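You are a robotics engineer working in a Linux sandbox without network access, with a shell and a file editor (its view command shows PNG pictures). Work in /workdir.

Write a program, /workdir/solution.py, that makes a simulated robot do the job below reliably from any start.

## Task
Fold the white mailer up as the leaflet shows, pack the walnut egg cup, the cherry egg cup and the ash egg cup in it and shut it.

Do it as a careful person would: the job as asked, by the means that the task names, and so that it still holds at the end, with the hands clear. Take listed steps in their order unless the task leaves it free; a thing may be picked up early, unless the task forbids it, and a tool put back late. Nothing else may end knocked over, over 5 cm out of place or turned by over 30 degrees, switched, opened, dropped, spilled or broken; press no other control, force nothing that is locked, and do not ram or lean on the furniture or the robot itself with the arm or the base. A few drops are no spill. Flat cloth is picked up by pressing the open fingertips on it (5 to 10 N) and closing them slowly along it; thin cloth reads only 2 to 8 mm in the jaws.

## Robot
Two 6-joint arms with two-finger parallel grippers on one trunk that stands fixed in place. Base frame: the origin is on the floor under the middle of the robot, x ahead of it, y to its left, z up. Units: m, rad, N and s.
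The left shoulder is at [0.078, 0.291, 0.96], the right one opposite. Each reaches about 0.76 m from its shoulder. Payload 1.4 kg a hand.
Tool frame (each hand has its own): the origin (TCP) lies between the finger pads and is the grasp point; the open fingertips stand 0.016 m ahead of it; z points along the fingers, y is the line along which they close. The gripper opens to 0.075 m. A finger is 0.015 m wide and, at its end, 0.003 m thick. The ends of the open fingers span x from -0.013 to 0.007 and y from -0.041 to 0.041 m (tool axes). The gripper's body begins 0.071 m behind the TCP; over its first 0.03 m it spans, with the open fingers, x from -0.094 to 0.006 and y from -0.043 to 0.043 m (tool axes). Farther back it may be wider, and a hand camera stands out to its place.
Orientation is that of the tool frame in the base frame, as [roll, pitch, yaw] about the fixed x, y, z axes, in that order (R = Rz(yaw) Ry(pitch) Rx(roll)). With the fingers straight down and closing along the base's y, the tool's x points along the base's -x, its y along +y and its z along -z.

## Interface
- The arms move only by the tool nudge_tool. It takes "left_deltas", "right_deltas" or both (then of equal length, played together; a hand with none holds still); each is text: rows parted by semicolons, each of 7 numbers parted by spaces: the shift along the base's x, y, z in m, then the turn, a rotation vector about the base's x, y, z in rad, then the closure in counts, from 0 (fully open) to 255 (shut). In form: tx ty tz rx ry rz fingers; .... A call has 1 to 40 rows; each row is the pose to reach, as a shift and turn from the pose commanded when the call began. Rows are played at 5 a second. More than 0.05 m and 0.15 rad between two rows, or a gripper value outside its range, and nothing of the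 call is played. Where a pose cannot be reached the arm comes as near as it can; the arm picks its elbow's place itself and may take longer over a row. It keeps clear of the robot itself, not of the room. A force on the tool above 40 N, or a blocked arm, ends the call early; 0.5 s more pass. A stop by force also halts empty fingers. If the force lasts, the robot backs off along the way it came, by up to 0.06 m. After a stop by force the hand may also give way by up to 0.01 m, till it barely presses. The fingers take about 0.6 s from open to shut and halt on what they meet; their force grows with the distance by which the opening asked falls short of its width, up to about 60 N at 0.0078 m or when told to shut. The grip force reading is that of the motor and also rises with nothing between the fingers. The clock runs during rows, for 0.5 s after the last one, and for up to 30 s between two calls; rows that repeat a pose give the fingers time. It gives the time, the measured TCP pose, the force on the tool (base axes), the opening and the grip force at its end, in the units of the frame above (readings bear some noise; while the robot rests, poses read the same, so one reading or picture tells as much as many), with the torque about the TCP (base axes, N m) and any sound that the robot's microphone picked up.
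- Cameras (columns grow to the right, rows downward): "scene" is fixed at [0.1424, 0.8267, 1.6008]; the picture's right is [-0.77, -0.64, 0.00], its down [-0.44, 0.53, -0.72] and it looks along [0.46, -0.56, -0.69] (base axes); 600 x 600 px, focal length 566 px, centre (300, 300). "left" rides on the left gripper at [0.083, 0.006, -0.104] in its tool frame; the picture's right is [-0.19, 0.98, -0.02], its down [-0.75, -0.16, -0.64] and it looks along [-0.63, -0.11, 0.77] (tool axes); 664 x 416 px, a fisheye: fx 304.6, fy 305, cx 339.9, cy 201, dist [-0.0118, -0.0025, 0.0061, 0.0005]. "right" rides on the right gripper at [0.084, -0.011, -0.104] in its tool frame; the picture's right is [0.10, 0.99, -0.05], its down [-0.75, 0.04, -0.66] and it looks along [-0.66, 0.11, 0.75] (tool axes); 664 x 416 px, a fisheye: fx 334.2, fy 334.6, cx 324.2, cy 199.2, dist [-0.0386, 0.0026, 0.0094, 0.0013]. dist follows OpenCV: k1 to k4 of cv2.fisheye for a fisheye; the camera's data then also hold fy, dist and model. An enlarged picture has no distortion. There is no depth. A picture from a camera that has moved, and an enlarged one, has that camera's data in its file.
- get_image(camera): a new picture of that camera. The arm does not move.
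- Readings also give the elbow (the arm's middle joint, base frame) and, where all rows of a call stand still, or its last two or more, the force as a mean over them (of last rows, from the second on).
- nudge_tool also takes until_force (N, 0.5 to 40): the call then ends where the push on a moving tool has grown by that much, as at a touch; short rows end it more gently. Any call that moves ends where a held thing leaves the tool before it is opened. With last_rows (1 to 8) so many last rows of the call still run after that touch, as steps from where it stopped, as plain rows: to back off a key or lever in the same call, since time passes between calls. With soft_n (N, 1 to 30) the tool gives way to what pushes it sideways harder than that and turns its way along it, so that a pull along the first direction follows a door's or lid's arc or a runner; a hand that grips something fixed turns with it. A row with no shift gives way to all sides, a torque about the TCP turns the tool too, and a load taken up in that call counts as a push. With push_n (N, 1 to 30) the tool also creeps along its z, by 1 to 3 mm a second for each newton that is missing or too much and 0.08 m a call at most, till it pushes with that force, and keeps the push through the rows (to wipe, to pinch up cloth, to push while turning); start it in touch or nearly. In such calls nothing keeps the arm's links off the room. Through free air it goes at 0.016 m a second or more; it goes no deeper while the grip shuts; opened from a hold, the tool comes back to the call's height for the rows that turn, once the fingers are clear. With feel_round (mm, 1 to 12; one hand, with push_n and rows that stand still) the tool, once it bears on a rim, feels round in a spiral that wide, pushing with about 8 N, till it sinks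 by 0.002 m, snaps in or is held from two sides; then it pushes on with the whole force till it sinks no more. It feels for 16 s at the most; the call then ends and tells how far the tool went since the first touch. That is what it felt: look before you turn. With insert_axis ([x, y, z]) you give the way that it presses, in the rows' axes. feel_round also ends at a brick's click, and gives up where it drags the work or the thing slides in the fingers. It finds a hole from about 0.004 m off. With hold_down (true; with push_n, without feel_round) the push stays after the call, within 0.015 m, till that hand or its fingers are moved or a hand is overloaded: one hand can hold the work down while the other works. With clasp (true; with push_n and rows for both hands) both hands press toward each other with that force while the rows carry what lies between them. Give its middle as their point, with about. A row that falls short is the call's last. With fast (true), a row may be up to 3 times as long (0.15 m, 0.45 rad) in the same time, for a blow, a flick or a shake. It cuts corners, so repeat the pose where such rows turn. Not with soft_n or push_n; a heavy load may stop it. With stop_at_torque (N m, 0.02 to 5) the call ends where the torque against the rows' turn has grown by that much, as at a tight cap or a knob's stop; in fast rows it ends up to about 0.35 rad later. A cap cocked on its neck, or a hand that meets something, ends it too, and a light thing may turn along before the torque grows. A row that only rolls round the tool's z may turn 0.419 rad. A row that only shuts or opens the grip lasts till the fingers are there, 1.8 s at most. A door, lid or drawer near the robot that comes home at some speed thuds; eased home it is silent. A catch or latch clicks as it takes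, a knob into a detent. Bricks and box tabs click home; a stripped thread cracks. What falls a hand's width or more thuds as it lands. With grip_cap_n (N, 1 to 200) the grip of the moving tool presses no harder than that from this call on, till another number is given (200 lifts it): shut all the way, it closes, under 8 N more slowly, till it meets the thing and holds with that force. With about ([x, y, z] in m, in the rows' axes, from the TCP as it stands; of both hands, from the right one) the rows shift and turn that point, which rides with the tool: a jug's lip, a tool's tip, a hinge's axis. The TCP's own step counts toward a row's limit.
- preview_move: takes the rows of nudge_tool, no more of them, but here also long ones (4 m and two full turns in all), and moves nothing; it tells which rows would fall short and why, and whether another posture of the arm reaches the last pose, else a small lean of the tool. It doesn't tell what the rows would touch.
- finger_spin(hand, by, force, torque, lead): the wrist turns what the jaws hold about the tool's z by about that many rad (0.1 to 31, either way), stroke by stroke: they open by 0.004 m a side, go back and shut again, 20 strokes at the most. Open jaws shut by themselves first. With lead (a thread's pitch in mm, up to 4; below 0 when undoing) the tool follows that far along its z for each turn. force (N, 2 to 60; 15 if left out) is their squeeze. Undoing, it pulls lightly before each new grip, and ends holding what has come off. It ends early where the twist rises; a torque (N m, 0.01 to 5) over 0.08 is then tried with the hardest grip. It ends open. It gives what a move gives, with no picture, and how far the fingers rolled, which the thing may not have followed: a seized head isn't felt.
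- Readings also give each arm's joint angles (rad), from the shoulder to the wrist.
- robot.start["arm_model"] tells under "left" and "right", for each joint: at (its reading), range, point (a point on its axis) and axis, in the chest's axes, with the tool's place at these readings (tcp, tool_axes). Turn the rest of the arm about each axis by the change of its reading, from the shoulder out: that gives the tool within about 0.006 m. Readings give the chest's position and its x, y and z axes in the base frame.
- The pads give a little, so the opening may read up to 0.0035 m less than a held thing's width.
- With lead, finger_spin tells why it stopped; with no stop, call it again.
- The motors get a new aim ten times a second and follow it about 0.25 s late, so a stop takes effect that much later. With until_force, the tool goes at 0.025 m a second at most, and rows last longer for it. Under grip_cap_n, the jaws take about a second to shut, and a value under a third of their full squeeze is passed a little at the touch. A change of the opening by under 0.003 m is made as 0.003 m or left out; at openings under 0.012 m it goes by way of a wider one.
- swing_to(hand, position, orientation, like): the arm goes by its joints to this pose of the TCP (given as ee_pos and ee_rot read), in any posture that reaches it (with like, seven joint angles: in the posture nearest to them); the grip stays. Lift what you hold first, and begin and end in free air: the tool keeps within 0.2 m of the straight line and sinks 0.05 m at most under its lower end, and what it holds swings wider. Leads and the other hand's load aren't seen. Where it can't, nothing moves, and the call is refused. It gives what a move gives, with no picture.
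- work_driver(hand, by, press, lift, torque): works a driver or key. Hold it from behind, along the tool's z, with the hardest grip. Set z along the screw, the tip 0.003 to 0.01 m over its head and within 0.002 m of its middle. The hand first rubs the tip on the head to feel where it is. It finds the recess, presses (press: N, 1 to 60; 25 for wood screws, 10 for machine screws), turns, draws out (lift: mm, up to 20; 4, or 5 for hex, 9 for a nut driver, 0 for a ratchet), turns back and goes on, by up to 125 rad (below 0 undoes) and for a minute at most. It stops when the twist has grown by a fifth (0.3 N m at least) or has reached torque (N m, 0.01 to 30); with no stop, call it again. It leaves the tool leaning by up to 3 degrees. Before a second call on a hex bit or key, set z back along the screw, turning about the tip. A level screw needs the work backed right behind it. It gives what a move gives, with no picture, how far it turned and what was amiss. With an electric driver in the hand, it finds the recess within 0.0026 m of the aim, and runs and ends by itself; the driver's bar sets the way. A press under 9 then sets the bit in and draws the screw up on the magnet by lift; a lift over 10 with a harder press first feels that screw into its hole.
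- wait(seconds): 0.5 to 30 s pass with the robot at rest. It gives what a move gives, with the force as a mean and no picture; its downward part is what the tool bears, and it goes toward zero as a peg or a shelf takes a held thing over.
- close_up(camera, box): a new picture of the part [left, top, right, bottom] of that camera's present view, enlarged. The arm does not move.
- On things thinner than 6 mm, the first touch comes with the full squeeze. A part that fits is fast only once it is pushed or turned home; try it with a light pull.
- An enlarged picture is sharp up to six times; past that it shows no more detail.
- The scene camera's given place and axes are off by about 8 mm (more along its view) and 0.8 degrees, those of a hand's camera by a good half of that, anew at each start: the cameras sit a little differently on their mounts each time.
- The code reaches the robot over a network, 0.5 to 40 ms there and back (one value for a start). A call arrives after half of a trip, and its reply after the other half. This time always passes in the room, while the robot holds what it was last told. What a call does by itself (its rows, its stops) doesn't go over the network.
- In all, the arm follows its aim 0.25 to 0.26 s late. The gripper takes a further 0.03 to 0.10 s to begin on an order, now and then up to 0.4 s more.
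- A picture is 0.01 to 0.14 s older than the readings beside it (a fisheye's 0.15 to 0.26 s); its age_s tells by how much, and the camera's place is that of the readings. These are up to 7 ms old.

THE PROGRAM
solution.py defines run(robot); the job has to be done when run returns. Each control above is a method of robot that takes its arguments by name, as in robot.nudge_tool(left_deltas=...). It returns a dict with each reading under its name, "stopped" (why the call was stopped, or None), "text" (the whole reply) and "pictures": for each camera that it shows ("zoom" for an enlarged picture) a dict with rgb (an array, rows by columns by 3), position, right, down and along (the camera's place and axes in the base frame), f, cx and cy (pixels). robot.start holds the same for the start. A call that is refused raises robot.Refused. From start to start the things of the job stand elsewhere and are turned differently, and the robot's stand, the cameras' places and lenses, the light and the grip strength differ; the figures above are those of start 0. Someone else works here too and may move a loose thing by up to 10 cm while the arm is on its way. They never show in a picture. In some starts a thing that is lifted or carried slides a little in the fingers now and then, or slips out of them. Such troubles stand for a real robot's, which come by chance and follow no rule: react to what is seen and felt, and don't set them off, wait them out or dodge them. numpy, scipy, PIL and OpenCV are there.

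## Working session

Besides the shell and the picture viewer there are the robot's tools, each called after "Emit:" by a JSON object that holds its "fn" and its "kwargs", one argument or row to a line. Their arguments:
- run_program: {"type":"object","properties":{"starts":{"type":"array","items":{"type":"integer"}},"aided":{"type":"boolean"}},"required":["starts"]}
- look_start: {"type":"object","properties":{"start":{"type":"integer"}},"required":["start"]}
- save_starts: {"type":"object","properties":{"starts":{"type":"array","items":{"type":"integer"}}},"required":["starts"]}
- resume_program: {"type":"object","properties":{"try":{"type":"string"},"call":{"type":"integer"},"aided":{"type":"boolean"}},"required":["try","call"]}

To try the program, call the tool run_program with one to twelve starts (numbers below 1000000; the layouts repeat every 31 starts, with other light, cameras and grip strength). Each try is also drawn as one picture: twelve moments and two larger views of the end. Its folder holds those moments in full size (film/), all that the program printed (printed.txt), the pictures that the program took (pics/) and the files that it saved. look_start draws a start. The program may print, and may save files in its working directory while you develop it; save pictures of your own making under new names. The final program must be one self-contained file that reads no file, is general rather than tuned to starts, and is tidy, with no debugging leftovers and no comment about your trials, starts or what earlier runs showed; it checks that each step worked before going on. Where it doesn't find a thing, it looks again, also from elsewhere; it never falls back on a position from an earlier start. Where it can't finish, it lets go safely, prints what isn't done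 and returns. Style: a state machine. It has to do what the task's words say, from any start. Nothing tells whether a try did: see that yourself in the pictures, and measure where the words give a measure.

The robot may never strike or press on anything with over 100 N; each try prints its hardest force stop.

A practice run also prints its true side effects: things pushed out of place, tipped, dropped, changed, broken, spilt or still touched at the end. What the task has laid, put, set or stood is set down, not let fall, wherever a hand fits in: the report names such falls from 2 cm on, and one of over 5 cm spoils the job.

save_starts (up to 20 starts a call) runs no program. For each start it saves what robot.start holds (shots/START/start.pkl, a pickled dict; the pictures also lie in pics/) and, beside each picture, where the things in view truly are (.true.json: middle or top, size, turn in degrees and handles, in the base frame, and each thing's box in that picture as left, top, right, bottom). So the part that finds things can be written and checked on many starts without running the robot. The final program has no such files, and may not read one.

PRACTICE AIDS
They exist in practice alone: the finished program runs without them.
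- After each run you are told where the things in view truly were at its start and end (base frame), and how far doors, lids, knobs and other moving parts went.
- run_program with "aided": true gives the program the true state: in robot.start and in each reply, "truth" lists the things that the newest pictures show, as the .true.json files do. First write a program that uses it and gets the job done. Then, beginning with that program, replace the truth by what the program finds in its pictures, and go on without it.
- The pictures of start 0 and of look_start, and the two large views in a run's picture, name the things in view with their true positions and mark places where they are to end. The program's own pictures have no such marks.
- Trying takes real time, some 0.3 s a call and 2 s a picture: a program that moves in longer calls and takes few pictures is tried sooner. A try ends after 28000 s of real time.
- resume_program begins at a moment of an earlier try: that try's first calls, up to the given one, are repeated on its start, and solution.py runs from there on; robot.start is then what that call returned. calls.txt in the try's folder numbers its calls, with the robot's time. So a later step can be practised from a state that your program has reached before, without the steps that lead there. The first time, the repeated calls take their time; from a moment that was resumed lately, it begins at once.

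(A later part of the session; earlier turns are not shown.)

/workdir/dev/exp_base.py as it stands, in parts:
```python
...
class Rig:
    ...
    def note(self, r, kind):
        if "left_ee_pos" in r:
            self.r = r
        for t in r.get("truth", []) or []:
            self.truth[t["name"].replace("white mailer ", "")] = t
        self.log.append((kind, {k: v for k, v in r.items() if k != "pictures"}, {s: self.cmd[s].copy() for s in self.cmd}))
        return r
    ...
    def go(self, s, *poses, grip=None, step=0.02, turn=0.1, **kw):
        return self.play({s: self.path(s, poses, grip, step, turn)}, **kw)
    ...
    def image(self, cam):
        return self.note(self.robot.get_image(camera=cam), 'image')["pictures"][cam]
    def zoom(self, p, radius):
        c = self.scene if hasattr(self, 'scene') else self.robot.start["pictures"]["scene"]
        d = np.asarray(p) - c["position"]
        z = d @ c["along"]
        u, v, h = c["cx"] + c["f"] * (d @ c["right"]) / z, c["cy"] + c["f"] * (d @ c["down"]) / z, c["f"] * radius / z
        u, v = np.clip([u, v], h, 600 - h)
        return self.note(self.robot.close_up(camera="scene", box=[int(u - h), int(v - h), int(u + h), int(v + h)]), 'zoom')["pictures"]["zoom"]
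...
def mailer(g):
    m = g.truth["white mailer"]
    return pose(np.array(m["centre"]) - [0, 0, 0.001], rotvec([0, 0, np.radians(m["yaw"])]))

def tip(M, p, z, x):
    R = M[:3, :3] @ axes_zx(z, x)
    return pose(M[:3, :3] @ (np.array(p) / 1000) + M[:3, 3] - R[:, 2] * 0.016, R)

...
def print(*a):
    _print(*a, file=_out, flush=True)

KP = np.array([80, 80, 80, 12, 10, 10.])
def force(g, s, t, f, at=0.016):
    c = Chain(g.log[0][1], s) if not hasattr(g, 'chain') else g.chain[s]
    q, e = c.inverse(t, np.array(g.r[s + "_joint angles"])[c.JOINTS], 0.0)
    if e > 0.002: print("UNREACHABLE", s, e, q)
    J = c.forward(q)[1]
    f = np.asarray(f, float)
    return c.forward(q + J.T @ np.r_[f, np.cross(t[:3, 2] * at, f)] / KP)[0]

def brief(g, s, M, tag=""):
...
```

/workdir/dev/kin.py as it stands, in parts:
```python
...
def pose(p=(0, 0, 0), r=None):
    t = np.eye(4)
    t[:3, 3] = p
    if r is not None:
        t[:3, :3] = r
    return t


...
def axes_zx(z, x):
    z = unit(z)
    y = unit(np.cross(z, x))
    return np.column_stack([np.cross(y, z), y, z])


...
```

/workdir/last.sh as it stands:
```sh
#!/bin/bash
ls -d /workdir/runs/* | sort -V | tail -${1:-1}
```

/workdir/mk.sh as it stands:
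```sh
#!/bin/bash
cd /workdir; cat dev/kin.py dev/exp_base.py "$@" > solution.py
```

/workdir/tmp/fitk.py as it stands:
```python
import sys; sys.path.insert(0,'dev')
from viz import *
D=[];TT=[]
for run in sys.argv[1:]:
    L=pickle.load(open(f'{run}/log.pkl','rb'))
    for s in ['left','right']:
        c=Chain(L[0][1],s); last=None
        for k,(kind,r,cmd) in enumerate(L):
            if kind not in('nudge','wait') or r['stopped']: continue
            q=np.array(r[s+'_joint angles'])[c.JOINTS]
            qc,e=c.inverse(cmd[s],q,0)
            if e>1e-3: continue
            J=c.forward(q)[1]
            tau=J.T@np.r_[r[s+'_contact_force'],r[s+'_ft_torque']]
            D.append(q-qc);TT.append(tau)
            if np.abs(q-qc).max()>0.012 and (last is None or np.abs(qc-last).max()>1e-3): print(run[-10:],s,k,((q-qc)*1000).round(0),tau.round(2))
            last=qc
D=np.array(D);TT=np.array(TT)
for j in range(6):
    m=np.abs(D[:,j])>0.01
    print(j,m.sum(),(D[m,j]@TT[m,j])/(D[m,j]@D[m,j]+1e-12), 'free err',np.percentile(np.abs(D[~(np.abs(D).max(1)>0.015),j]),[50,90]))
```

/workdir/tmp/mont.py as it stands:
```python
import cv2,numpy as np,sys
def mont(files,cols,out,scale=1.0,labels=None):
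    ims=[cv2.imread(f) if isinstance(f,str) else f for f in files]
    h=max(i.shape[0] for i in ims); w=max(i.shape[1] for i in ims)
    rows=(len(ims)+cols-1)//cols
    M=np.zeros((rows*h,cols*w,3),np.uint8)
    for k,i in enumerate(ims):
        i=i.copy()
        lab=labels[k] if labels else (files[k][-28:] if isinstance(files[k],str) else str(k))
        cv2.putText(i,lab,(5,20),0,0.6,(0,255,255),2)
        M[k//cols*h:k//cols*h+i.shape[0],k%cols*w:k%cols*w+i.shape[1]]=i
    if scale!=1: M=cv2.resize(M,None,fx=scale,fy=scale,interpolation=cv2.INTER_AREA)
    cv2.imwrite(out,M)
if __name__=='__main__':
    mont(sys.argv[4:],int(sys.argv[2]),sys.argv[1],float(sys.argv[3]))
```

Emit:
{"fn": "run_program", "kwargs": {
  "starts": [7],
  "aided": true
}}

```text
start 7: the program ran to its end; ended at 78 s after 33 calls; force stops 0; side effects: order box is still touched; picture: runs/006_start7/film.png
truly, at the start (base frame, m): white mailer middle [0.395, 0.164, 0.749], turned -96.0 degrees; walnut egg cup middle [0.434, -0.081, 0.77], turned -41.0 degrees; white mailer inside top [0.399, 0.163, 0.75], turned -96.0 degrees; cherry egg cup middle [0.482, -0.319, 0.77], turned 6.0 degrees; ash egg cup middle [0.45, -0.255, 0.77], turned 99.0 degrees; white mailer right front ear middle [0.299, 0.059, 0.749], turned to -0.0 degrees (shut 90.0, open 0.0); white mailer front wall middle [0.31, 0.172, 0.749], turned to 0.0 degrees (shut 90.0, open 0.0); white mailer right outer wall middle [0.382, 0.046, 0.749], turned to 0.0 degrees (shut 90.0, open 0.0); white mailer right wall top middle [0.379, 0.017, 0.749], turned to 0.0 degrees (shut 90.0, open 0.0); white mailer right inner wall middle [0.376, -0.012, 0.749], turned to 0.0 degrees (shut 90.0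, open 0.0); white mailer right back ear middle [0.466, 0.041, 0.749], turned to 0.0 degrees (shut 90.0, open 0.0); white mailer back wall middle [0.48, 0.155, 0.749], turned to -0.0 degrees (shut 90.0, open 0.0); white mailer left front ear middle [0.323, 0.286, 0.749], turned to -0.0 degrees (shut 90.0, open 0.0); white mailer left outer wall middle [0.407, 0.281, 0.749], turned to 0.0 degrees (shut 90.0, open 0.0); white mailer left wall top middle [0.41, 0.31, 0.749], turned to 0.0 degrees (shut 90.0, open 0.0); white mailer left back ear middle [0.49, 0.268, 0.749], turned to 0.0 degrees (shut 90.0, open 0.0)
truly, at the end (base frame, m): white mailer middle [0.396, 0.164, 0.749], turned -96.0 degrees; walnut egg cup middle [0.434, -0.081, 0.77], turned -41.0 degrees; white mailer inside top [0.4, 0.164, 0.75], turned -96.0 degrees; cherry egg cup middle [0.482, -0.319, 0.77], turned 6.0 degrees; white mailer right outer wall middle [0.383, 0.047, 0.749], turned to 0.0 degrees (shut 90.0, open 0.0); white mailer right back ear middle [0.467, 0.042, 0.749], turned to 0.0 degrees (shut 90.0, open 0.0); white mailer front wall middle [0.311, 0.174, 0.749], turned to -0.0 degrees (shut 90.0, open 0.0); white mailer right wall top middle [0.38, 0.018, 0.749], turned to -0.0 degrees (shut 90.0, open 0.0); white mailer left front ear middle [0.325, 0.287, 0.749], turned to 0.0 degrees (shut 90.0, open 0.0); white mailer back wall middle [0.481, 0.155, 0.749], turned to 0.0 degrees (shut 90.0, open 0.0); white mailer right inner wall middle [0.377, -0.011, 0.749], turned to -0.0 degrees (shut 90.0, open 0.0); white mailer right front ear middle [0.3, 0.06, 0.749], turned to 0.0 degrees (shut 90.0, open 0.0); white mailer left outer wall middle [0.409, 0.282, 0.749], turned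 to -0.0 degrees (shut 90.0, open 0.0); white mailer right lid wing middle [0.556, 0.043, 0.749], turned to 0.0 degrees (shut 90.0, open 0.0); white mailer left wall top middle [0.412, 0.311, 0.749], turned to -0.0 degrees (shut 90.0, open 0.0); white mailer lid middle [0.565, 0.146, 0.749], turned to -0.0 degrees (shut 90.0, open 0.0)
truly, parts that move: white mailer right front ear turns from 90 (shut) to 0 (open) degrees: -0 at the start, -0 to -0 on the way, 0 at the end; white mailer front wall turns from 90 (shut) to 0 (open) degrees: 0 at the start, 0 to 0 on the way, -0 at the end; white mailer right outer wall turns from 90 (shut) to 0 (open) degrees: 0 at the start, 0 to 0 on the way, 0 at the end; white mailer right wall top turns from 90 (shut) to 0 (open) degrees: 0 at the start, 0 to 0 on the way, -0 at the end; white mailer right inner wall turns from 90 (shut) to 0 (open) degrees: 0 at the start, 0 to 0 on the way, -0 at the end; white mailer right back ear turns from 90 (shut) to 0 (open) degrees: 0 at the start, 0 to 0 on the way, 0 at the end; white mailer back wall turns from 90 (shut) to 0 (open) degrees: -0 at the start, -0 to -0 on the way, 0 at the end; white mailer left front ear turns from 90 (shut) to 0 (open) degrees: -0 at the start, -0 to -0 on the way, 0 at the end
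```

```bash
cd /workdir; R=$(./last.sh); cat $R/out.txt; python3 tmp/mont.py tmp/m.png 3 0.8 $(ls $R/pics/*.png | grep -v /000_)
```

```text
[4]  r tip=[64.5 26.6  5.5] F=[ 1. -0. 14.] box=[-0. -0.  1.],-96.0,0 
[5] -121,10 l tip=[ -44.1 -119.9   12.1] F=[1. 0. 1.] box=[-0. -0.  1.],-96.0,0 
[6] -121,0 l tip=[ -46.  -125.5    0.5] F=[ 2. -4. 10.] box=[-0. -0.  1.],-96.0,0 
[8] -114,0 l tip=[ -43.8 -112.4    2.3] F=[ 1. -6.  6.] box=[-0. -0.  1.],-96.0,0 
[9] -114,0 l tip=[-38.8 -88.6  12.9] F=[ 0.  1. -1.] box=[-0.  1.  1.],-96.0,0 
[11] -115,3 l tip=[-40.2 -92.5  12.8] F=[ 1. -1. -1.] box=[-0.  1.  1.],-96.0,0 
[12] -114,6 l tip=[-40.6 -93.4  16. ] F=[ 0.  1. -1.] box=[-0.  1.  1.],-96.0,0 
[13] -114,10 l tip=[-40.7 -92.5  19.2] F=[-0.  0. -1.] box=[-0.  1.  1.],-96.0,0 
[14] -112,15 l tip=[ -42.6 -104.6   18.5] F=[-0. -0.  0.] box=[-0.  1.  1.],-96.0,0 
[15] -110,22 l tip=[ -43.5 -104.6   24. ] F=[ 0. -1. -1.] box=[-0.  1.  1.],-96.0,0 
[16] -107,28 l tip=[ -43.6 -101.    29.5] F=[ 1. -1. -1.] box=[-0.  1.  1.],-96.0,0 
[18] -79,32 l tip=[-44.1 -79.9  32.6] F=[ 0. -1. -1.] box=[-0.  1.  1.],-96.0,0 
[19] -110,25 l tip=[ -45.3 -109.7   24.2] F=[-0.  0. -1.] box=[-0.  1.  1.],-96.0,0 
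[20]  l tip=[ -45.4 -109.8   24.2] F=[-1.  1.  0.] box=[-0.  1.  1.],-96.0,0 
[21] -62,37 l tip=[-45.3 -62.1  36.9] F=[1. 0. 1.] box=[-0.  1.  1.],-96.0,0 
[23] -100,30 l tip=[ -44.6 -100.4   28.7] F=[-1.  1. -1.] box=[-0.  1.  1.],-96.0,0 
[24]  l tip=[ -44.6 -100.4   28.7] F=[-0.  1. -1.] box=[-0.  1.  1.],-96.0,0 
[25] -50,35 l tip=[-44.5 -50.3  35.3] F=[-0. -0. -1.] box=[-0.  1.  1.],-96.0,0 
[26] -100,30 l tip=[-44.6 -99.6  30.1] F=[-0.  1. -0.] box=[-0.  1.  1.],-96.0,0 
[27]  l tip=[-44.6 -99.5  29.9] F=[1. 0. 1.] box=[-0.  1.  1.],-96.0,0 
[28] -39,29 l tip=[-44.8 -39.9  28.6] F=[-0. -1.  1.] box=[-0.  1.  1.],-96.0,0 
[30] -100,30 l tip=[-45.3 -99.8  28.5] F=[ 0.  1. -0.] box=[-0.  1.  1.],-96.0,0 
[31]  l tip=[-45.3 -99.   29.3] F=[1. 0. 0.] box=[-0.  1.  1.],-96.0,0 
[32]  l tip=[-45.3 -99.   29.3] F=[ 0.  1. -1.] box=[-0.  1.  1.],-96.0,0 
```

View /workdir/tmp/m.png

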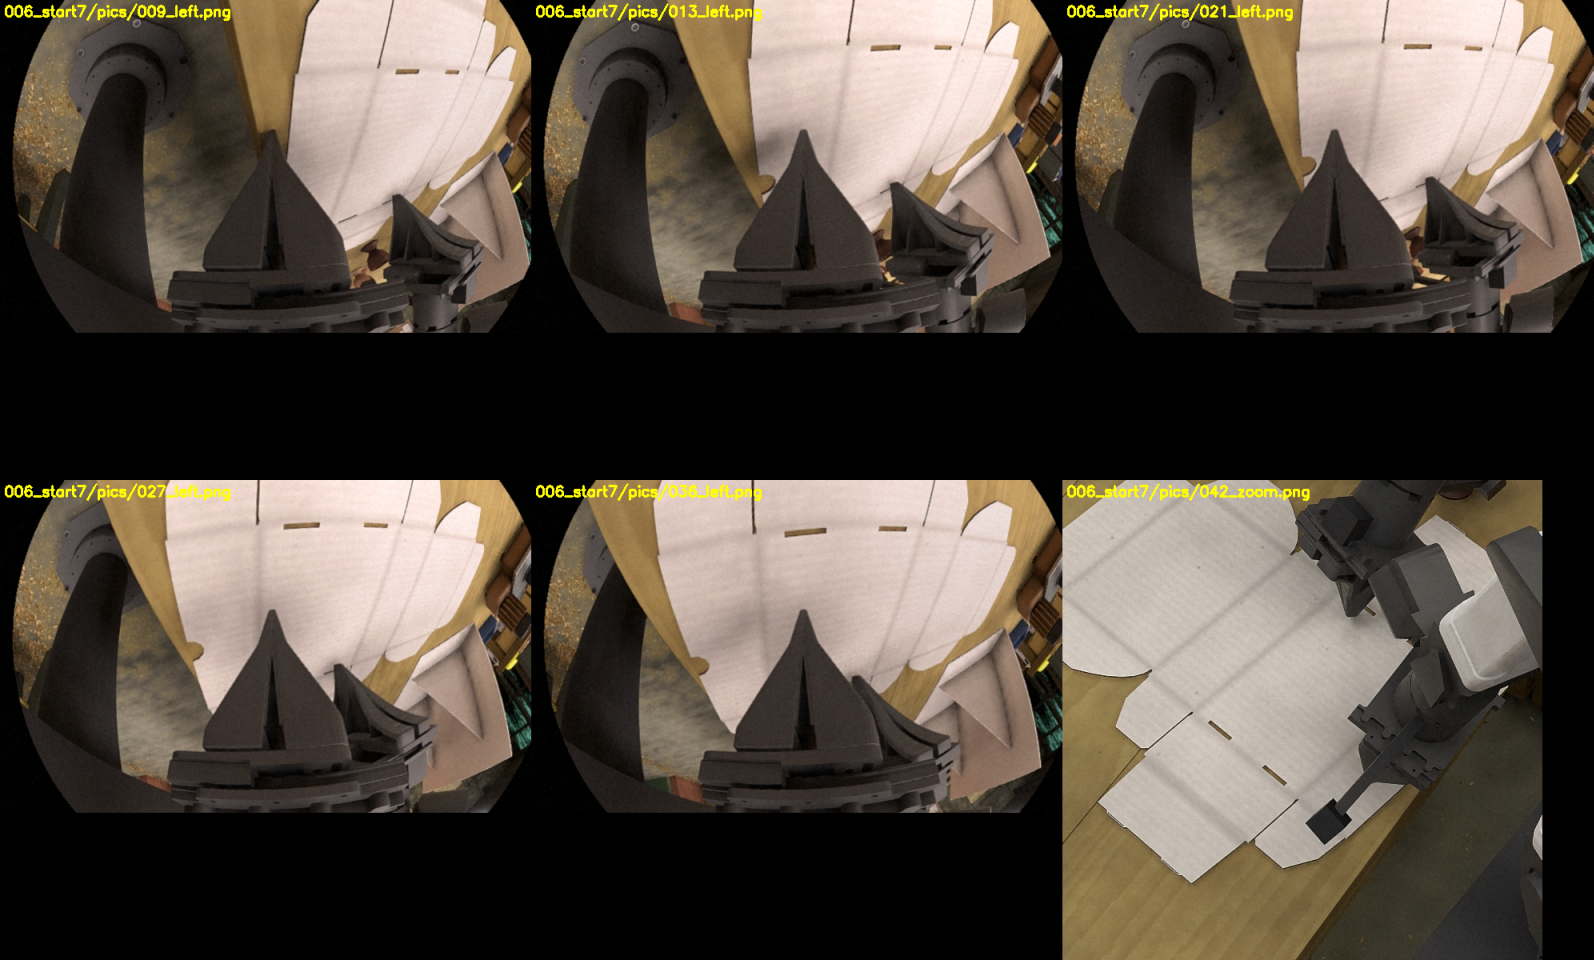

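```bash
cd /workdir; python3 tmp/fitk.py runs/006_start7 | head -8; cat > dev/e4.py <<'E'
def experiment(g):
    M = mailer(g)
    zr, xr = [-0.55, 0.1, -0.83], [1, -0.2, 0]
    g.go("left", tip(M, (-220, 0, 120), [0,0,-1], [0,-1,0]), grip=255)
    g.go("right", tip(M, (65, 0, 120), zr, xr), grip=255)
    g.go("right", tip(M, (65, 0, 15), zr, xr))
    g.go("right", tip(M, (65, 0, 0), zr, xr), force(g, "right", tip(M, (65, 0, 0), zr, xr), [0, 0, -14]), step=0.005)
    brief(g, "right", M)
    for zl, xl in (([0.3, 0, -1], [0, -1, 0]), ([0.3, 0, -1], [1, 0, 0]), ([0.7, 0, -1], [0, -1, 0])):
        M = mailer(g)
        print(zl, xl)
        def L(u, z, step=0.003, f=(0, 0, 0)):
            g.go("left", force(g, "left", tip(M, (u, 0, z), zl, xl), M[:3, :3] @ f), step=step)
            brief(g, "left", M, f"{u:.0f},{z:.0f},{f}")
        L(-222, 30, 0.02); L(-222, 8); L(-222, 0, f=(0, 0, -1))
        for u in (-210, -202, -194, -186):
            L(u, 0, f=(0, 0, -1))
        g.image("left")
        for z in (3, 6, 9, 12, 16, 22):
            L(-186, z, f=(0, 0, -1))
        g.image("left")
        L(-186, 30, 0.02)
E
./mk.sh dev/e4.py
```

```text
006_start7 left 6 [  3. -17.  -4.  15.   6.   0.] [ 0.66 -1.35 -0.48 -0.   -0.18  0.02]
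006_start7 left 8 [  4.  -6.  14.  54. -12.  10.] [ 0.44 -0.38  1.09  0.68 -0.14  0.13]
006_start7 left 9 [ 1. -3.  1. 17. -5.  7.] [ 0.01  0.25  0.05  0.03 -0.06 -0.  ]
006_start7 right 4 [ -1. -88. -44. -92. -27.   0.] [-0.18 -6.95 -3.95 -1.07 -0.26  0.01]
0 0 0.0 free err [0.0029 0.0076]
1 27 79.18169456906236 free err [0.0046 0.0086]
2 25 96.14684946778313 free err [0.0046 0.0065]
3 27 10.971832263450874 free err [0.004  0.0078]
```

Emit:
{"fn": "run_program", "kwargs": {
  "starts": [7],
  "aided": true
}}

```text
start 7: the program ran to its end; ended at 64 s after 52 calls; force stops 0; side effects: order box is still touched; picture: runs/007_start7/film.png
truly, at the start (base frame, m): white mailer middle [0.395, 0.164, 0.749], turned -96.0 degrees; walnut egg cup middle [0.434, -0.081, 0.77], turned -41.0 degrees; white mailer inside top [0.399, 0.163, 0.75], turned -96.0 degrees; cherry egg cup middle [0.482, -0.319, 0.77], turned 6.0 degrees; ash egg cup middle [0.45, -0.255, 0.77], turned 99.0 degrees; white mailer right front ear middle [0.299, 0.059, 0.749], turned to -0.0 degrees (shut 90.0, open 0.0); white mailer front wall middle [0.31, 0.172, 0.749], turned to 0.0 degrees (shut 90.0, open 0.0); white mailer right outer wall middle [0.382, 0.046, 0.749], turned to 0.0 degrees (shut 90.0, open 0.0); white mailer right wall top middle [0.379, 0.017, 0.749], turned to 0.0 degrees (shut 90.0, open 0.0); white mailer right inner wall middle [0.376, -0.012, 0.749], turned to 0.0 degrees (shut 90.0, open 0.0); white mailer right back ear middle [0.466, 0.041, 0.749], turned to 0.0 degrees (shut 90.0, open 0.0); white mailer back wall middle [0.48, 0.155, 0.749], turned to -0.0 degrees (shut 90.0, open 0.0); white mailer left front ear middle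 [0.323, 0.286, 0.749], turned to -0.0 degrees (shut 90.0, open 0.0); white mailer left outer wall middle [0.407, 0.281, 0.749], turned to 0.0 degrees (shut 90.0, open 0.0); white mailer left wall top middle [0.41, 0.31, 0.749], turned to 0.0 degrees (shut 90.0, open 0.0); white mailer left back ear middle [0.49, 0.268, 0.749], turned to 0.0 degrees (shut 90.0, open 0.0)
truly, at the end (base frame, m): white mailer middle [0.395, 0.164, 0.749], turned -96.0 degrees; walnut egg cup middle [0.434, -0.081, 0.77], turned -41.0 degrees; white mailer inside top [0.399, 0.164, 0.75], turned -96.0 degrees; cherry egg cup middle [0.482, -0.319, 0.77], turned 6.0 degrees; white mailer left inner wall middle [0.413, 0.339, 0.749], turned to 0.0 degrees (shut 90.0, open 0.0); white mailer right outer wall middle [0.383, 0.047, 0.749], turned to 0.0 degrees (shut 90.0, open 0.0); white mailer left wall top middle [0.41, 0.311, 0.749], turned to -0.0 degrees (shut 90.0, open 0.0); white mailer right wall top middle [0.38, 0.018, 0.749], turned to -0.0 degrees (shut 90.0, open 0.0); white mailer left outer wall middle [0.407, 0.282, 0.749], turned to 0.0 degrees (shut 90.0, open 0.0); white mailer right back ear middle [0.467, 0.042, 0.749], turned to 0.0 degrees (shut 90.0, open 0.0); white mailer right front ear middle [0.3, 0.059, 0.749], turned to 0.0 degrees (shut 90.0, open 0.0); white mailer right inner wall middle [0.377, -0.011, 0.749], turned to -0.0 degrees (shut 90.0, open 0.0); white mailer back wall middle [0.48, 0.155, 0.749], turned to 0.0 degrees (shut 90.0, open 0.0); white mailer front wall middle [0.311, 0.173, 0.749], turned to 0.0 degrees (shut 90.0, open 0.0); white mailer left front ear middle [0.324, 0.286, 0.749], turned to 0.0 degrees (shut 90.0, open 0.0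); white mailer left back ear middle [0.491, 0.269, 0.749], turned to 0.0 degrees (shut 90.0, open 0.0)
truly, parts that move: white mailer right front ear turns from 90 (shut) to 0 (open) degrees: -0 at the start, -0 to -0 on the way, 0 at the end; white mailer front wall turns from 90 (shut) to 0 (open) degrees: 0 at the start, 0 to 0 on the way, 0 at the end; white mailer right outer wall turns from 90 (shut) to 0 (open) degrees: 0 at the start, 0 to 0 on the way, 0 at the end; white mailer right wall top turns from 90 (shut) to 0 (open) degrees: 0 at the start, 0 to 0 on the way, -0 at the end; white mailer right inner wall turns from 90 (shut) to 0 (open) degrees: 0 at the start, 0 to 0 on the way, -0 at the end; white mailer right back ear turns from 90 (shut) to 0 (open) degrees: 0 at the start, 0 to 0 on the way, 0 at the end; white mailer back wall turns from 90 (shut) to 0 (open) degrees: -0 at the start, -0 to -0 on the way, 0 at the end; white mailer left front ear turns from 90 (shut) to 0 (open) degrees: -0 at the start, -0 to -0 on the way, 0 at the end
```

```bash
cd /workdir; R=$(./last.sh); cat $R/out.txt; python3 tmp/mont.py tmp/m.png 3 0.8 $(ls $R/pics/*.png | grep -v /000_)
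```

```text
[4]  r tip=[64.6  1.   5. ] F=[ 1. -1. 17.] box=[-0. -0.  1.],-96.0,0 
[0.3, 0, -1] [0, -1, 0]
[5] -222,30,(0, 0, 0) l tip=[-221.7   -2.    32.1] F=[ 1. -1.  0.] box=[-0. -0.  1.],-96.0,0 
[6] -222,8,(0, 0, 0) l tip=[-222.7    0.5   10.8] F=[ 0. -0.  0.] box=[-0. -0.  1.],-96.0,0 
[7] -222,0,(0, 0, -1) l tip=[-223.4    0.5    0.9] F=[ 0. -0.  1.] box=[-0. -0.  1.],-96.0,0 
[8] -210,0,(0, 0, -1) l tip=[-219.9    1.4    1.1] F=[-2.  1.  1.] box=[-0. -0.  1.],-96.0,0 
[9] -202,0,(0, 0, -1) l tip=[-213.7    2.2    0.7] F=[-2. -1.  2.] box=[-0. -0.  1.],-96.0,0 
[10] -194,0,(0, 0, -1) l tip=[-205.5    2.9    1.3] F=[-3.  1.  3.] box=[-0. -0.  1.],-96.0,0 
[11] -186,0,(0, 0, -1) l tip=[-203.2    2.8    0.9] F=[-4. -0.  3.] box=[-0. -0.  1.],-96.0,0 
[13] -186,3,(0, 0, -1) l tip=[-203.1    2.7    1.2] F=[-3.  1.  0.] box=[-0. -0.  1.],-96.0,0 
[14] -186,6,(0, 0, -1) l tip=[-203.3    2.8    1.6] F=[-4. -0. -1.] box=[-0. -0.  1.],-96.0,0 
[15] -186,9,(0, 0, -1) l tip=[-191.8    2.4    5.4] F=[-0.  0. -2.] box=[-0. -0.  1.],-96.0,0 
[16] -186,12,(0, 0, -1) l tip=[-190.6    0.1    7.5] F=[-1.  1. -1.] box=[-0. -0.  1.],-96.0,0 
[17] -186,16,(0, 0, -1) l tip=[-189.2   -2.1    9.8] F=[-0.  0. -1.] box=[-0. -0.  1.],-96.0,0 
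[18] -186,22,(0, 0, -1) l tip=[-188.8   -2.8   16.2] F=[ 0.  1. -0.] box=[-0. -0.  1.],-96.0,0 
[20] -186,30,(0, 0, 0) l tip=[-188.5   -1.9   26.2] F=[-1. -1.  0.] box=[-0. -0.  1.],-96.0,0 
[0.3, 0, -1] [1, 0, 0]
[21] -222,30,(0, 0, 0) l tip=[-221.1   -0.3   28.2] F=[-1.  1. -1.] box=[-0. -0.  1.],-96.0,0 
[22] -222,8,(0, 0, 0) l tip=[-221.9    1.8   10.9] F=[-0. -1.  1.] box=[-0. -0.  1.],-96.0,0 
[23] -222,0,(0, 0, -1) l tip=[-223.3    2.     4.3] F=[-1. -1.  3.] box=[-0. -0.  1.],-96.0,0 
[24] -210,0,(0, 0, -1) l tip=[-220.2    2.9    4.2] F=[-4.  1.  6.] box=[-0. -0.  1.],-96.0,0 
[25] -202,0,(0, 0, -1) l tip=[-217.9    3.4    4.1] F=[-3. -1.  3.] box=[-0. -0.  1.],-96.0,0 
[26] -194,0,(0, 0, -1) l tip=[-211.5    5.1    4.1] F=[-5. -1.  5.] box=[-0. -0.  1.],-96.0,0 
[27] -186,0,(0, 0, -1) l tip=[-206.1    6.2    4.2] F=[-5. -1.  5.] box=[-0. -0.  1.],-96.0,0 
[29] -186,3,(0, 0, -1) l tip=[-206.1    6.1    4.4] F=[-4.  0.  3.] box=[-0. -0.  1.],-96.0,0 
[30] -186,6,(0, 0, -1) l tip=[-204.3    5.9    4.9] F=[-3.  0.  2.] box=[-0. -0.  1.],-96.0,0 
[31] -186,9,(0, 0, -1) l tip=[-195.     2.1    7.5] F=[-0. -0.  1.] box=[-0. -0.  1.],-96.0,0 
[32] -186,12,(0, 0, -1) l tip=[-192.6    0.2    8.2] F=[-1.  1. -1.] box=[-0. -0.  1.],-96.0,0 
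[33] -186,16,(0, 0, -1) l tip=[-189.8   -3.2   10.3] F=[-1.  0. -0.] box=[-0. -0.  1.],-96.0,0 
[34] -186,22,(0, 0, -1) l tip=[-189.1   -4.7   15.6] F=[-1. -0. -1.] box=[-0. -0.  1.],-96.0,0 
[36] -186,30,(0, 0, 0) l tip=[-188.9   -2.1   27.1] F=[-0.  2. -1.] box=[-0. -0.  1.],-96.0,0 
[0.7, 0, -1] [0, -1, 0]
[37] -222,30,(0, 0, 0) l tip=[-223.1    0.5   30. ] F=[ 1. -0.  0.] box=[-0. -0.  1.],-96.0,0 
[38] -222,8,(0, 0, 0) l tip=[-223.1    0.3   10.3] F=[-0. -0.  0.] box=[-0. -0.  1.],-96.0,0 
[39] -222,0,(0, 0, -1) l tip=[-224.3    0.1    3.1] F=[ 1. -2.  1.] box=[-0. -0.  1.],-96.0,0 
[40] -210,0,(0, 0, -1) l tip=[-221.     1.3    3.3] F=[-5.  1.  3.] box=[-0. -0.  1.],-96.0,0 
[41] -202,0,(0, 0, -1) l tip=[-216.     2.     3.1] F=[-4.  0.  3.] box=[-0. -0.  1.],-96.0,0 
[42] -194,0,(0, 0, -1) l tip=[-207.6    3.7    2.8] F=[-3.  1.  3.] box=[-0. -0.  1.],-96.0,0 
[43] -186,0,(0, 0, -1) l tip=[-204.8    3.8    2.9] F=[-4.  1.  4.] box=[-0. -0.  1.],-96.0,0 
[45] -186,3,(0, 0, -1) l tip=[-204.5    3.8    3.1] F=[-5.  0.  2.] box=[-0. -0.  1.],-96.0,0 
[46] -186,6,(0, 0, -1) l tip=[-204.5    3.9    3.8] F=[-4.  2.  2.] box=[-0. -0.  1.],-96.0,0 
[47] -186,9,(0, 0, -1) l tip=[-204.5    3.7    3.8] F=[-3. -0.  1.] box=[-0. -0.  1.],-96.0,0 
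[48] -186,12,(0, 0, -1) l tip=[-202.5    3.     5.1] F=[-3. -0.  2.] box=[-0. -0.  1.],-96.0,0 
[49] -186,16,(0, 0, -1) l tip=[-190.6   -1.4    8.9] F=[-0.  1. -0.] box=[-0. -0.  1.],-96.0,0 
[50] -186,22,(0, 0, -1) l tip=[-189.    -1.7   14.6] F=[-0.  0. -1.] box=[-0. -0.  1.],-96.0,0 
[52] -186,30,(0, 0, 0) l tip=[-187.9   -0.3   26.5] F=[-1.  0. -1.] box=[-0. -0.  1.],-96.0,0 
```

View /workdir/tmp/m.png

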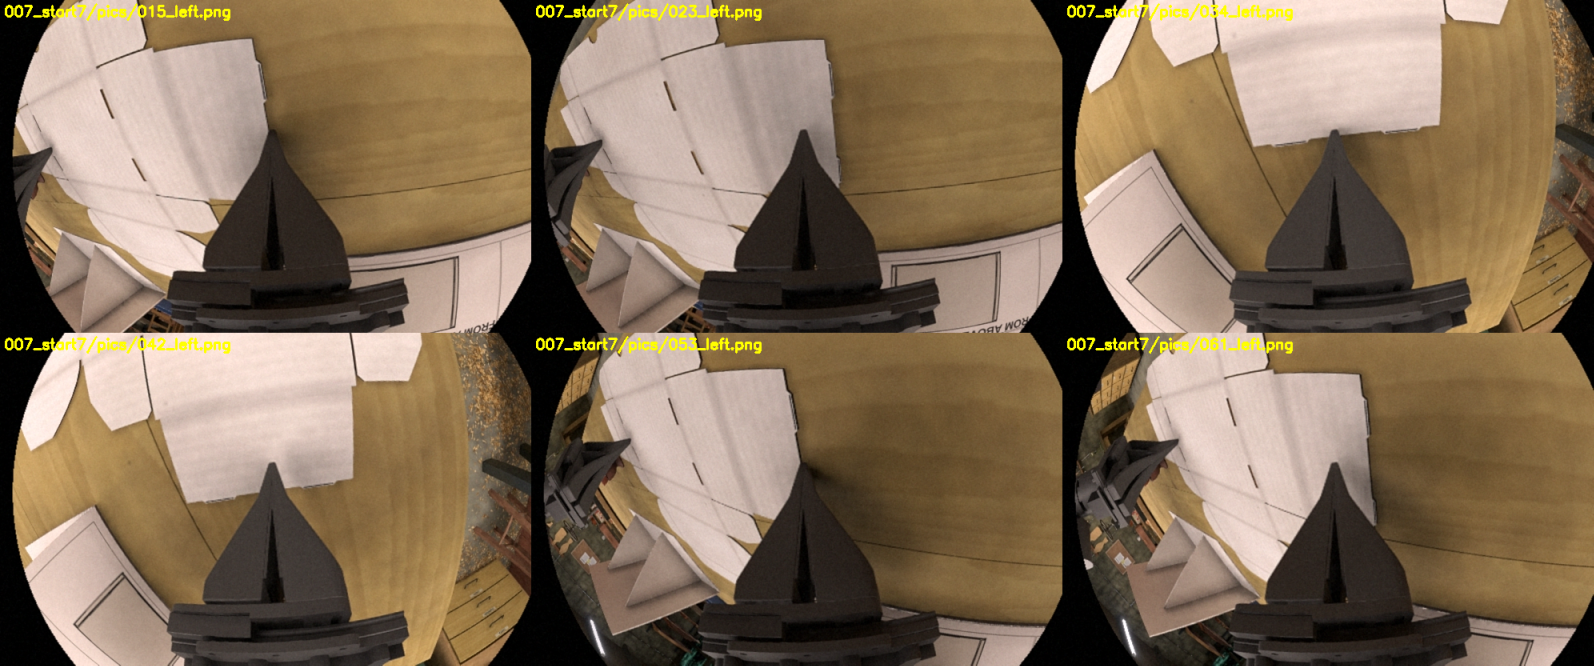

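```bash
cd /workdir; sed -i 's/KP = np.array(\[80, 80, 80, 12/KP = np.array([80, 80, 80, 10/' dev/exp_base.py; cat >> dev/exp_base.py <<'E'

def tipo(M, p, z, x, off=(0, 0, 16)):
    R = M[:3, :3] @ axes_zx(z, x)
    return pose(M[:3, :3] @ (np.array(p) / 1000) + M[:3, 3] - R @ np.array(off) / 1000, R)
E
cat > dev/e4.py <<'E'
def experiment(g):
    M = mailer(g)
    zr, xr = [-0.55, 0.1, -0.83], [1, -0.2, 0]
    g.go("left", tip(M, (-220, 0, 120), [0,0,-1], [0,-1,0]), grip=255)
    g.image("left")
    g.go("right", tip(M, (65, 0, 120), zr, xr), grip=255)
    g.go("right", tip(M, (65, 0, 15), zr, xr))
    g.go("right", tip(M, (65, 0, 0), zr, xr), force(g, "right", tip(M, (65, 0, 0), zr, xr), [0, 0, -14]), step=0.005)
    brief(g, "right", M)
    for zl, xl, grip, off in (([0, 0, -1], [0, -1, 0], 255, (0, 0, 16)), ([-0.08, 0, -1], [1, 0, 0], 255, (6, 0, 16)), ([0.2, 0, -1], [0, -1, 0], 0, (0, 38, 16)), ([0.6, 0, -1], [0, -1, 0], 0, (0, 38, 16))):
        M = mailer(g)
        print(zl, xl)
        def L(u, z, step=0.003, f=(0, 0, 0), show=True):
            g.go("left", force(g, "left", tipo(M, (u, 0, z), zl, xl, off), M[:3, :3] @ f), step=step, grip=grip)
            if show: brief(g, "left", M, f"{u:.0f},{z:.0f}")
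        L(-222, 30, 0.02, show=0); L(-222, 8, show=0); L(-222, 0, f=(0, 0, -1))
        for u in (-194, -184):
            L(u, 0, f=(0, 0, -1))
        for z in (6, 9, 12, 16, 22):
            L(-184, z, f=(0, 0, -1))
        g.image("left")
        L(-184, 30, 0.02)
        L(-240, 30, 0.02)
E
./mk.sh dev/e4.py
```

```text
(no output)
```

Emit:
{"fn": "run_program", "kwargs": {
  "starts": [7],
  "aided": true
}}

```text
start 7: the program ran to its end; ended at 78 s after 57 calls; force stops 0; side effects: order box is still touched; picture: runs/008_start7/film.png
truly, at the start (base frame, m): white mailer middle [0.395, 0.164, 0.749], turned -96.0 degrees; walnut egg cup middle [0.434, -0.081, 0.77], turned -41.0 degrees; white mailer inside top [0.399, 0.163, 0.75], turned -96.0 degrees; cherry egg cup middle [0.482, -0.319, 0.77], turned 6.0 degrees; ash egg cup middle [0.45, -0.255, 0.77], turned 99.0 degrees; white mailer right front ear middle [0.299, 0.059, 0.749], turned to -0.0 degrees (shut 90.0, open 0.0); white mailer front wall middle [0.31, 0.172, 0.749], turned to 0.0 degrees (shut 90.0, open 0.0); white mailer right outer wall middle [0.382, 0.046, 0.749], turned to 0.0 degrees (shut 90.0, open 0.0); white mailer right wall top middle [0.379, 0.017, 0.749], turned to 0.0 degrees (shut 90.0, open 0.0); white mailer right inner wall middle [0.376, -0.012, 0.749], turned to 0.0 degrees (shut 90.0, open 0.0); white mailer right back ear middle [0.466, 0.041, 0.749], turned to 0.0 degrees (shut 90.0, open 0.0); white mailer back wall middle [0.48, 0.155, 0.749], turned to -0.0 degrees (shut 90.0, open 0.0); white mailer left front ear middle [0.323, 0.286, 0.749], turned to -0.0 degrees (shut 90.0, open 0.0); white mailer left outer wall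 middle [0.407, 0.281, 0.749], turned to 0.0 degrees (shut 90.0, open 0.0); white mailer left wall top middle [0.41, 0.31, 0.749], turned to 0.0 degrees (shut 90.0, open 0.0); white mailer left back ear middle [0.49, 0.268, 0.749], turned to 0.0 degrees (shut 90.0, open 0.0)
truly, at the end (base frame, m): white mailer middle [0.395, 0.164, 0.749], turned -96.0 degrees; walnut egg cup middle [0.434, -0.081, 0.77], turned -41.0 degrees; white mailer inside top [0.399, 0.164, 0.75], turned -96.0 degrees; cherry egg cup middle [0.482, -0.319, 0.77], turned 6.0 degrees; white mailer right outer wall middle [0.383, 0.047, 0.749], turned to 0.0 degrees (shut 90.0, open 0.0); white mailer left inner wall middle [0.414, 0.339, 0.749], turned to -0.0 degrees (shut 90.0, open 0.0); white mailer right wall top middle [0.38, 0.018, 0.749], turned to -0.0 degrees (shut 90.0, open 0.0); white mailer left wall top middle [0.411, 0.311, 0.749], turned to -0.0 degrees (shut 90.0, open 0.0); white mailer right back ear middle [0.467, 0.042, 0.749], turned to 0.0 degrees (shut 90.0, open 0.0); white mailer right front ear middle [0.3, 0.059, 0.749], turned to 0.0 degrees (shut 90.0, open 0.0); white mailer right inner wall middle [0.377, -0.011, 0.749], turned to -0.0 degrees (shut 90.0, open 0.0); white mailer left outer wall middle [0.407, 0.282, 0.749], turned to 0.0 degrees (shut 90.0, open 0.0); white mailer back wall middle [0.48, 0.155, 0.749], turned to 0.0 degrees (shut 90.0, open 0.0); white mailer front wall middle [0.311, 0.173, 0.749], turned to 0.0 degrees (shut 90.0, open 0.0); white mailer left back ear middle [0.491, 0.269, 0.749], turned to 0.0 degrees (shut 90.0, open 0.0); white mailer left front ear middle [0.324, 0.286, 0.749], turned to -0.0 degrees (shut 90.0, open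 0.0)
truly, parts that move: white mailer right front ear turns from 90 (shut) to 0 (open) degrees: -0 at the start, -0 to -0 on the way, 0 at the end; white mailer front wall turns from 90 (shut) to 0 (open) degrees: 0 at the start, 0 to 0 on the way, 0 at the end; white mailer right outer wall turns from 90 (shut) to 0 (open) degrees: 0 at the start, 0 to 0 on the way, 0 at the end; white mailer right wall top turns from 90 (shut) to 0 (open) degrees: 0 at the start, 0 to 0 on the way, -0 at the end; white mailer right inner wall turns from 90 (shut) to 0 (open) degrees: 0 at the start, 0 to 0 on the way, -0 at the end; white mailer right back ear turns from 90 (shut) to 0 (open) degrees: 0 at the start, 0 to 0 on the way, 0 at the end; white mailer back wall turns from 90 (shut) to 0 (open) degrees: -0 at the start, -0 to -0 on the way, 0 at the end; white mailer left front ear turns from 90 (shut) to 0 (open) degrees: -0 at the start, -0 to -0 on the way, -0 at the end
```

```bash
cd /workdir; R=$(./last.sh); cat $R/out.txt; python3 tmp/mont.py tmp/m.png 2 0.8 $(ls $R/pics/*.png | tail -4)
```

```text
[5]  r tip=[65.8 -0.1  4.2] F=[ 1. -1. 15.] box=[-0. -0.  1.],-96.0,0 
[0, 0, -1] [0, -1, 0]
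[8] -222,0 l tip=[-221.6    0.4    0.8] F=[1. 1. 1.] box=[-0. -0.  1.],-96.0,0 
[9] -194,0 l tip=[-203.7    0.4   -1.3] F=[-2.  1.  2.] box=[-0. -0.  1.],-96.0,0 
[10] -184,0 l tip=[-202.5   -0.1   -1.4] F=[-4.  1.  2.] box=[-0. -0.  1.],-96.0,0 
[11] -184,6 l tip=[-202.5   -0.4    2.1] F=[-4. -1. -2.] box=[-0. -0.  1.],-96.0,0 liw=1 lwt=1 low=1
[12] -184,9 l tip=[-202.3   -0.3    5.7] F=[-3.  0. -0.] box=[-0. -0.  1.],-96.0,0 liw=2 lwt=2 low=2
[13] -184,12 l tip=[-202.    -0.3    8.8] F=[-3. -1. -1.] box=[-0. -0.  1.],-96.0,0 liw=3 lwt=3 low=2
[14] -184,16 l tip=[-201.4   -0.5   11.7] F=[-3. -1.  1.] box=[-0. -0.  1.],-96.0,0 liw=4 lwt=4 low=2
[15] -184,22 l tip=[-186.7   -1.5   16.9] F=[ 1. -1. -1.] box=[-0. -0.  1.],-96.0,0 liw=1 lwt=1
[17] -184,30 l tip=[-185.4   -3.6   27. ] F=[ 0.  0. -1.] box=[-0. -0.  1.],-96.0,0 liw=1 lwt=1
[18] -240,30 l tip=[-240.9   -0.7   30.7] F=[ 1. -2.  0.] box=[-0. -0.  1.],-96.0,0 liw=1 lwt=1
[-0.08, 0, -1] [1, 0, 0]
[21] -222,0 l tip=[-227.4    0.6    1.8] F=[-1.  1.  2.] box=[-0. -0.  1.],-96.0,0 liw=1 lwt=1
[22] -194,0 l tip=[-210.5    3.3    1.6] F=[-1.  1.  0.] box=[-0. -0.  1.],-96.0,0 liw=1 lwt=1
[23] -184,0 l tip=[-209.4    2.9    1.7] F=[-4. -0.  1.] box=[-0. -0.  1.],-96.0,0 liw=1
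[24] -184,6 l tip=[-209.1    2.3    3.3] F=[-3.  0.  0.] box=[-0. -0.  1.],-96.0,0 liw=1 low=1
[25] -184,9 l tip=[-208.7    2.4    6. ] F=[-3. -1.  0.] box=[-0. -0.  1.],-96.0,0 liw=1 lwt=1 low=1
[26] -184,12 l tip=[-208.7    2.2    8.5] F=[-3.  0.  0.] box=[-0. -0.  1.],-96.0,0 liw=2 lwt=2 low=2
[27] -184,16 l tip=[-208.4    2.1   12.4] F=[-3.  0. -0.] box=[-0. -0.  1.],-96.0,0 liw=3 lwt=3 low=3
[28] -184,22 l tip=[-207.2    2.1   18.8] F=[-2. -1. -0.] box=[-0. -0.  1.],-96.0,0 liw=5 lwt=5 low=4
[30] -184,30 l tip=[-193.8   -1.8   27.9] F=[ 0. -1. -0.] box=[-0. -0.  1.],-96.0,0 
[31] -240,30 l tip=[-246.    -0.2   31.7] F=[ 2. -2.  1.] box=[-0. -0.  1.],-96.0,0 
[0.2, 0, -1] [0, -1, 0]
[34] -222,0 l tip=[-187.1    0.8    8.8] F=[ 1. -0.  1.] box=[-0. -0.  1.],-96.0,0 
[35] -194,0 l tip=[-164.7    0.9    5.7] F=[-1.  1.  0.] box=[-0. -0.  1.],-96.0,0 
[36] -184,0 l tip=[-162.9    0.7    5.1] F=[-4.  1. -0.] box=[-0. -0.  1.],-96.0,0 
[37] -184,6 l tip=[-162.8    0.3    8.7] F=[-3. -0.  0.] box=[-0. -0.  1.],-96.0,0 low=2
[38] -184,9 l tip=[-162.6    0.1   11.4] F=[-2.  0. -1.] box=[-0. -0.  1.],-96.0,0 liw=1 lwt=1 low=3
[39] -184,12 l tip=[-162.4    0.3   13.1] F=[-3. -0. -1.] box=[-0. -0.  1.],-96.0,0 liw=1 lwt=2 low=3
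[40] -184,16 l tip=[-162.1    0.2   17. ] F=[-3. -1. -0.] box=[-0. -0.  1.],-96.0,0 liw=2 lwt=3 low=4
[41] -184,22 l tip=[-161.3    0.4   23.8] F=[-3. -0.  1.] box=[-0. -0.  1.],-96.0,0 liw=4 lwt=5 low=6
[43] -184,30 l tip=[-159.2    0.2   33.4] F=[-1.  1. -0.] box=[-0. -0.  1.],-96.0,0 liw=5 lwt=6 low=9
[44] -240,30 l tip=[-203.2   -1.2   37.2] F=[ 0. -1.  1.] box=[-0. -0.  1.],-96.0,0 
[0.6, 0, -1] [0, -1, 0]
[47] -222,0 l tip=[-190.9    1.5   21.4] F=[-0. -0.  3.] box=[-0. -0.  1.],-96.0,0 
[48] -194,0 l tip=[-175.2    3.8   20. ] F=[-2.  0.  3.] box=[-0. -0.  1.],-96.0,0 
[49] -184,0 l tip=[-168.3    4.7   19.8] F=[-4.  0.  4.] box=[-0. -0.  1.],-96.0,0 
[50] -184,6 l tip=[-168.3    4.6   20.2] F=[-3.  0.  1.] box=[-0. -0.  1.],-96.0,0 
[51] -184,9 l tip=[-168.4    4.8   20.9] F=[-4.  1. -0.] box=[-0. -0.  1.],-96.0,0 
[52] -184,12 l tip=[-158.3    0.4   25.1] F=[-1.  0. -1.] box=[-0. -0.  1.],-96.0,0 
[53] -184,16 l tip=[-155.6   -1.5   29.4] F=[ 0.  1. -0.] box=[-0. -0.  1.],-96.0,0 
[54] -184,22 l tip=[-155.    -3.    35.1] F=[-0. -1. -1.] box=[-0. -0.  1.],-96.0,0 
[56] -184,30 l tip=[-153.7   -2.7   46. ] F=[ 1. -3. -0.] box=[-0. -0.  1.],-96.0,0 
[57] -240,30 l tip=[-206.5    0.4   50.9] F=[ 0. -2.  0.] box=[-0. -0.  1.],-96.0,0 
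```

View /workdir/tmp/m.png

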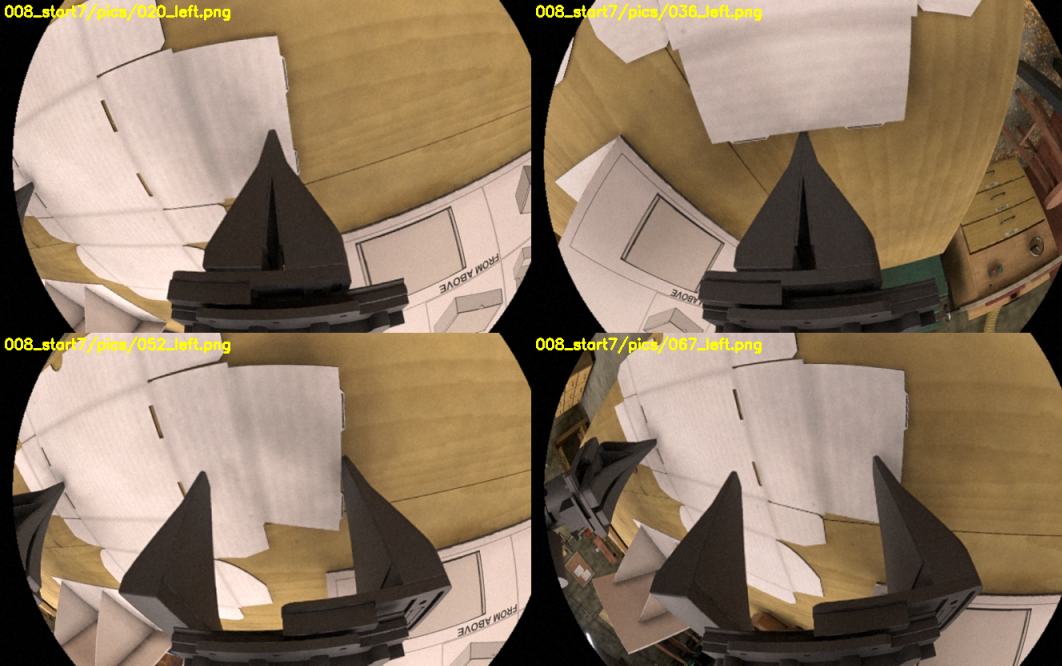

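```bash
cd /workdir
cat > dev/e5.py <<'E'
def experiment(g):
    M = mailer(g)
    zr, xr = [-0.55, 0.1, -0.83], [1, -0.2, 0]
    g.go("left", tip(M, (-45, -100, 120), [0,0,-1], [-1,0,0]), grip=200)
    g.image("left")
    g.go("right", tip(M, (65, 0, 120), zr, xr), grip=255)
    g.go("right", tip(M, (65, 0, 15), zr, xr))
    g.go("right", tip(M, (65, 0, 0), zr, xr), force(g, "right", tip(M, (65, 0, 0), zr, xr), [0, 0, -18]), step=0.005)
    brief(g, "right", M)
    M = mailer(g)
    def L(v, z, step=0.003, f=(0, 0, 0), show=True, lean=10, grip=190):
        gap = 75 * (1 - grip / 255)
        g.go("left", force(g, "left", tipo(M, (-25, v, z), [0, np.tan(np.radians(lean)), -1], [-1, 0, 0], (0, gap / 2, 16)), M[:3, :3] @ f), step=step, grip=grip)
        if show: brief(g, "left", M, f"{v:.0f},{z:.0f}")
    L(-118, 30, 0.02, show=0); L(-118, 8, show=0); L(-118, 0, f=(0, 0, -1))
    L(-104, 0, f=(0, 0, -1)); L(-96, 0, f=(0, 0, -1))
    for z in (6, 12, 18, 24, 30):
        L(-58.6 - np.sqrt(54**2 - z * z) + 13, z + 3, lean=10 + z / 3)
    g.image("left")
    for a in (50, 70, 90, 110, 130, 150):
        r = np.radians(a)
        L(-58.6 - 35 * np.cos(r), 35 * np.sin(r), lean=20, grip=190 if a < 60 else 255)
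        if a in (90, 130): g.image("left")
        L(-118, 25, 0.01, lean=20, grip=190 if a < 60 else 255) if a > 60 else L(-118, 25, 0.01, lean=20, grip=0)
        g.note(g.robot.wait(seconds=3), 'wait'); brief(g, "left", M)
        L(-120, 6, 0.01, lean=20, grip=255, show=0)
        L(-98, 6, 0.01, lean=20, grip=255)
    L(-120, 6, 0.01, lean=20, grip=255)
    g.note(g.robot.wait(seconds=20), 'wait'); brief(g, "left", M)
    g.zoom(M[:3, 3], 0.2)
E
./mk.sh dev/e5.py
```

```text
(no output)
```

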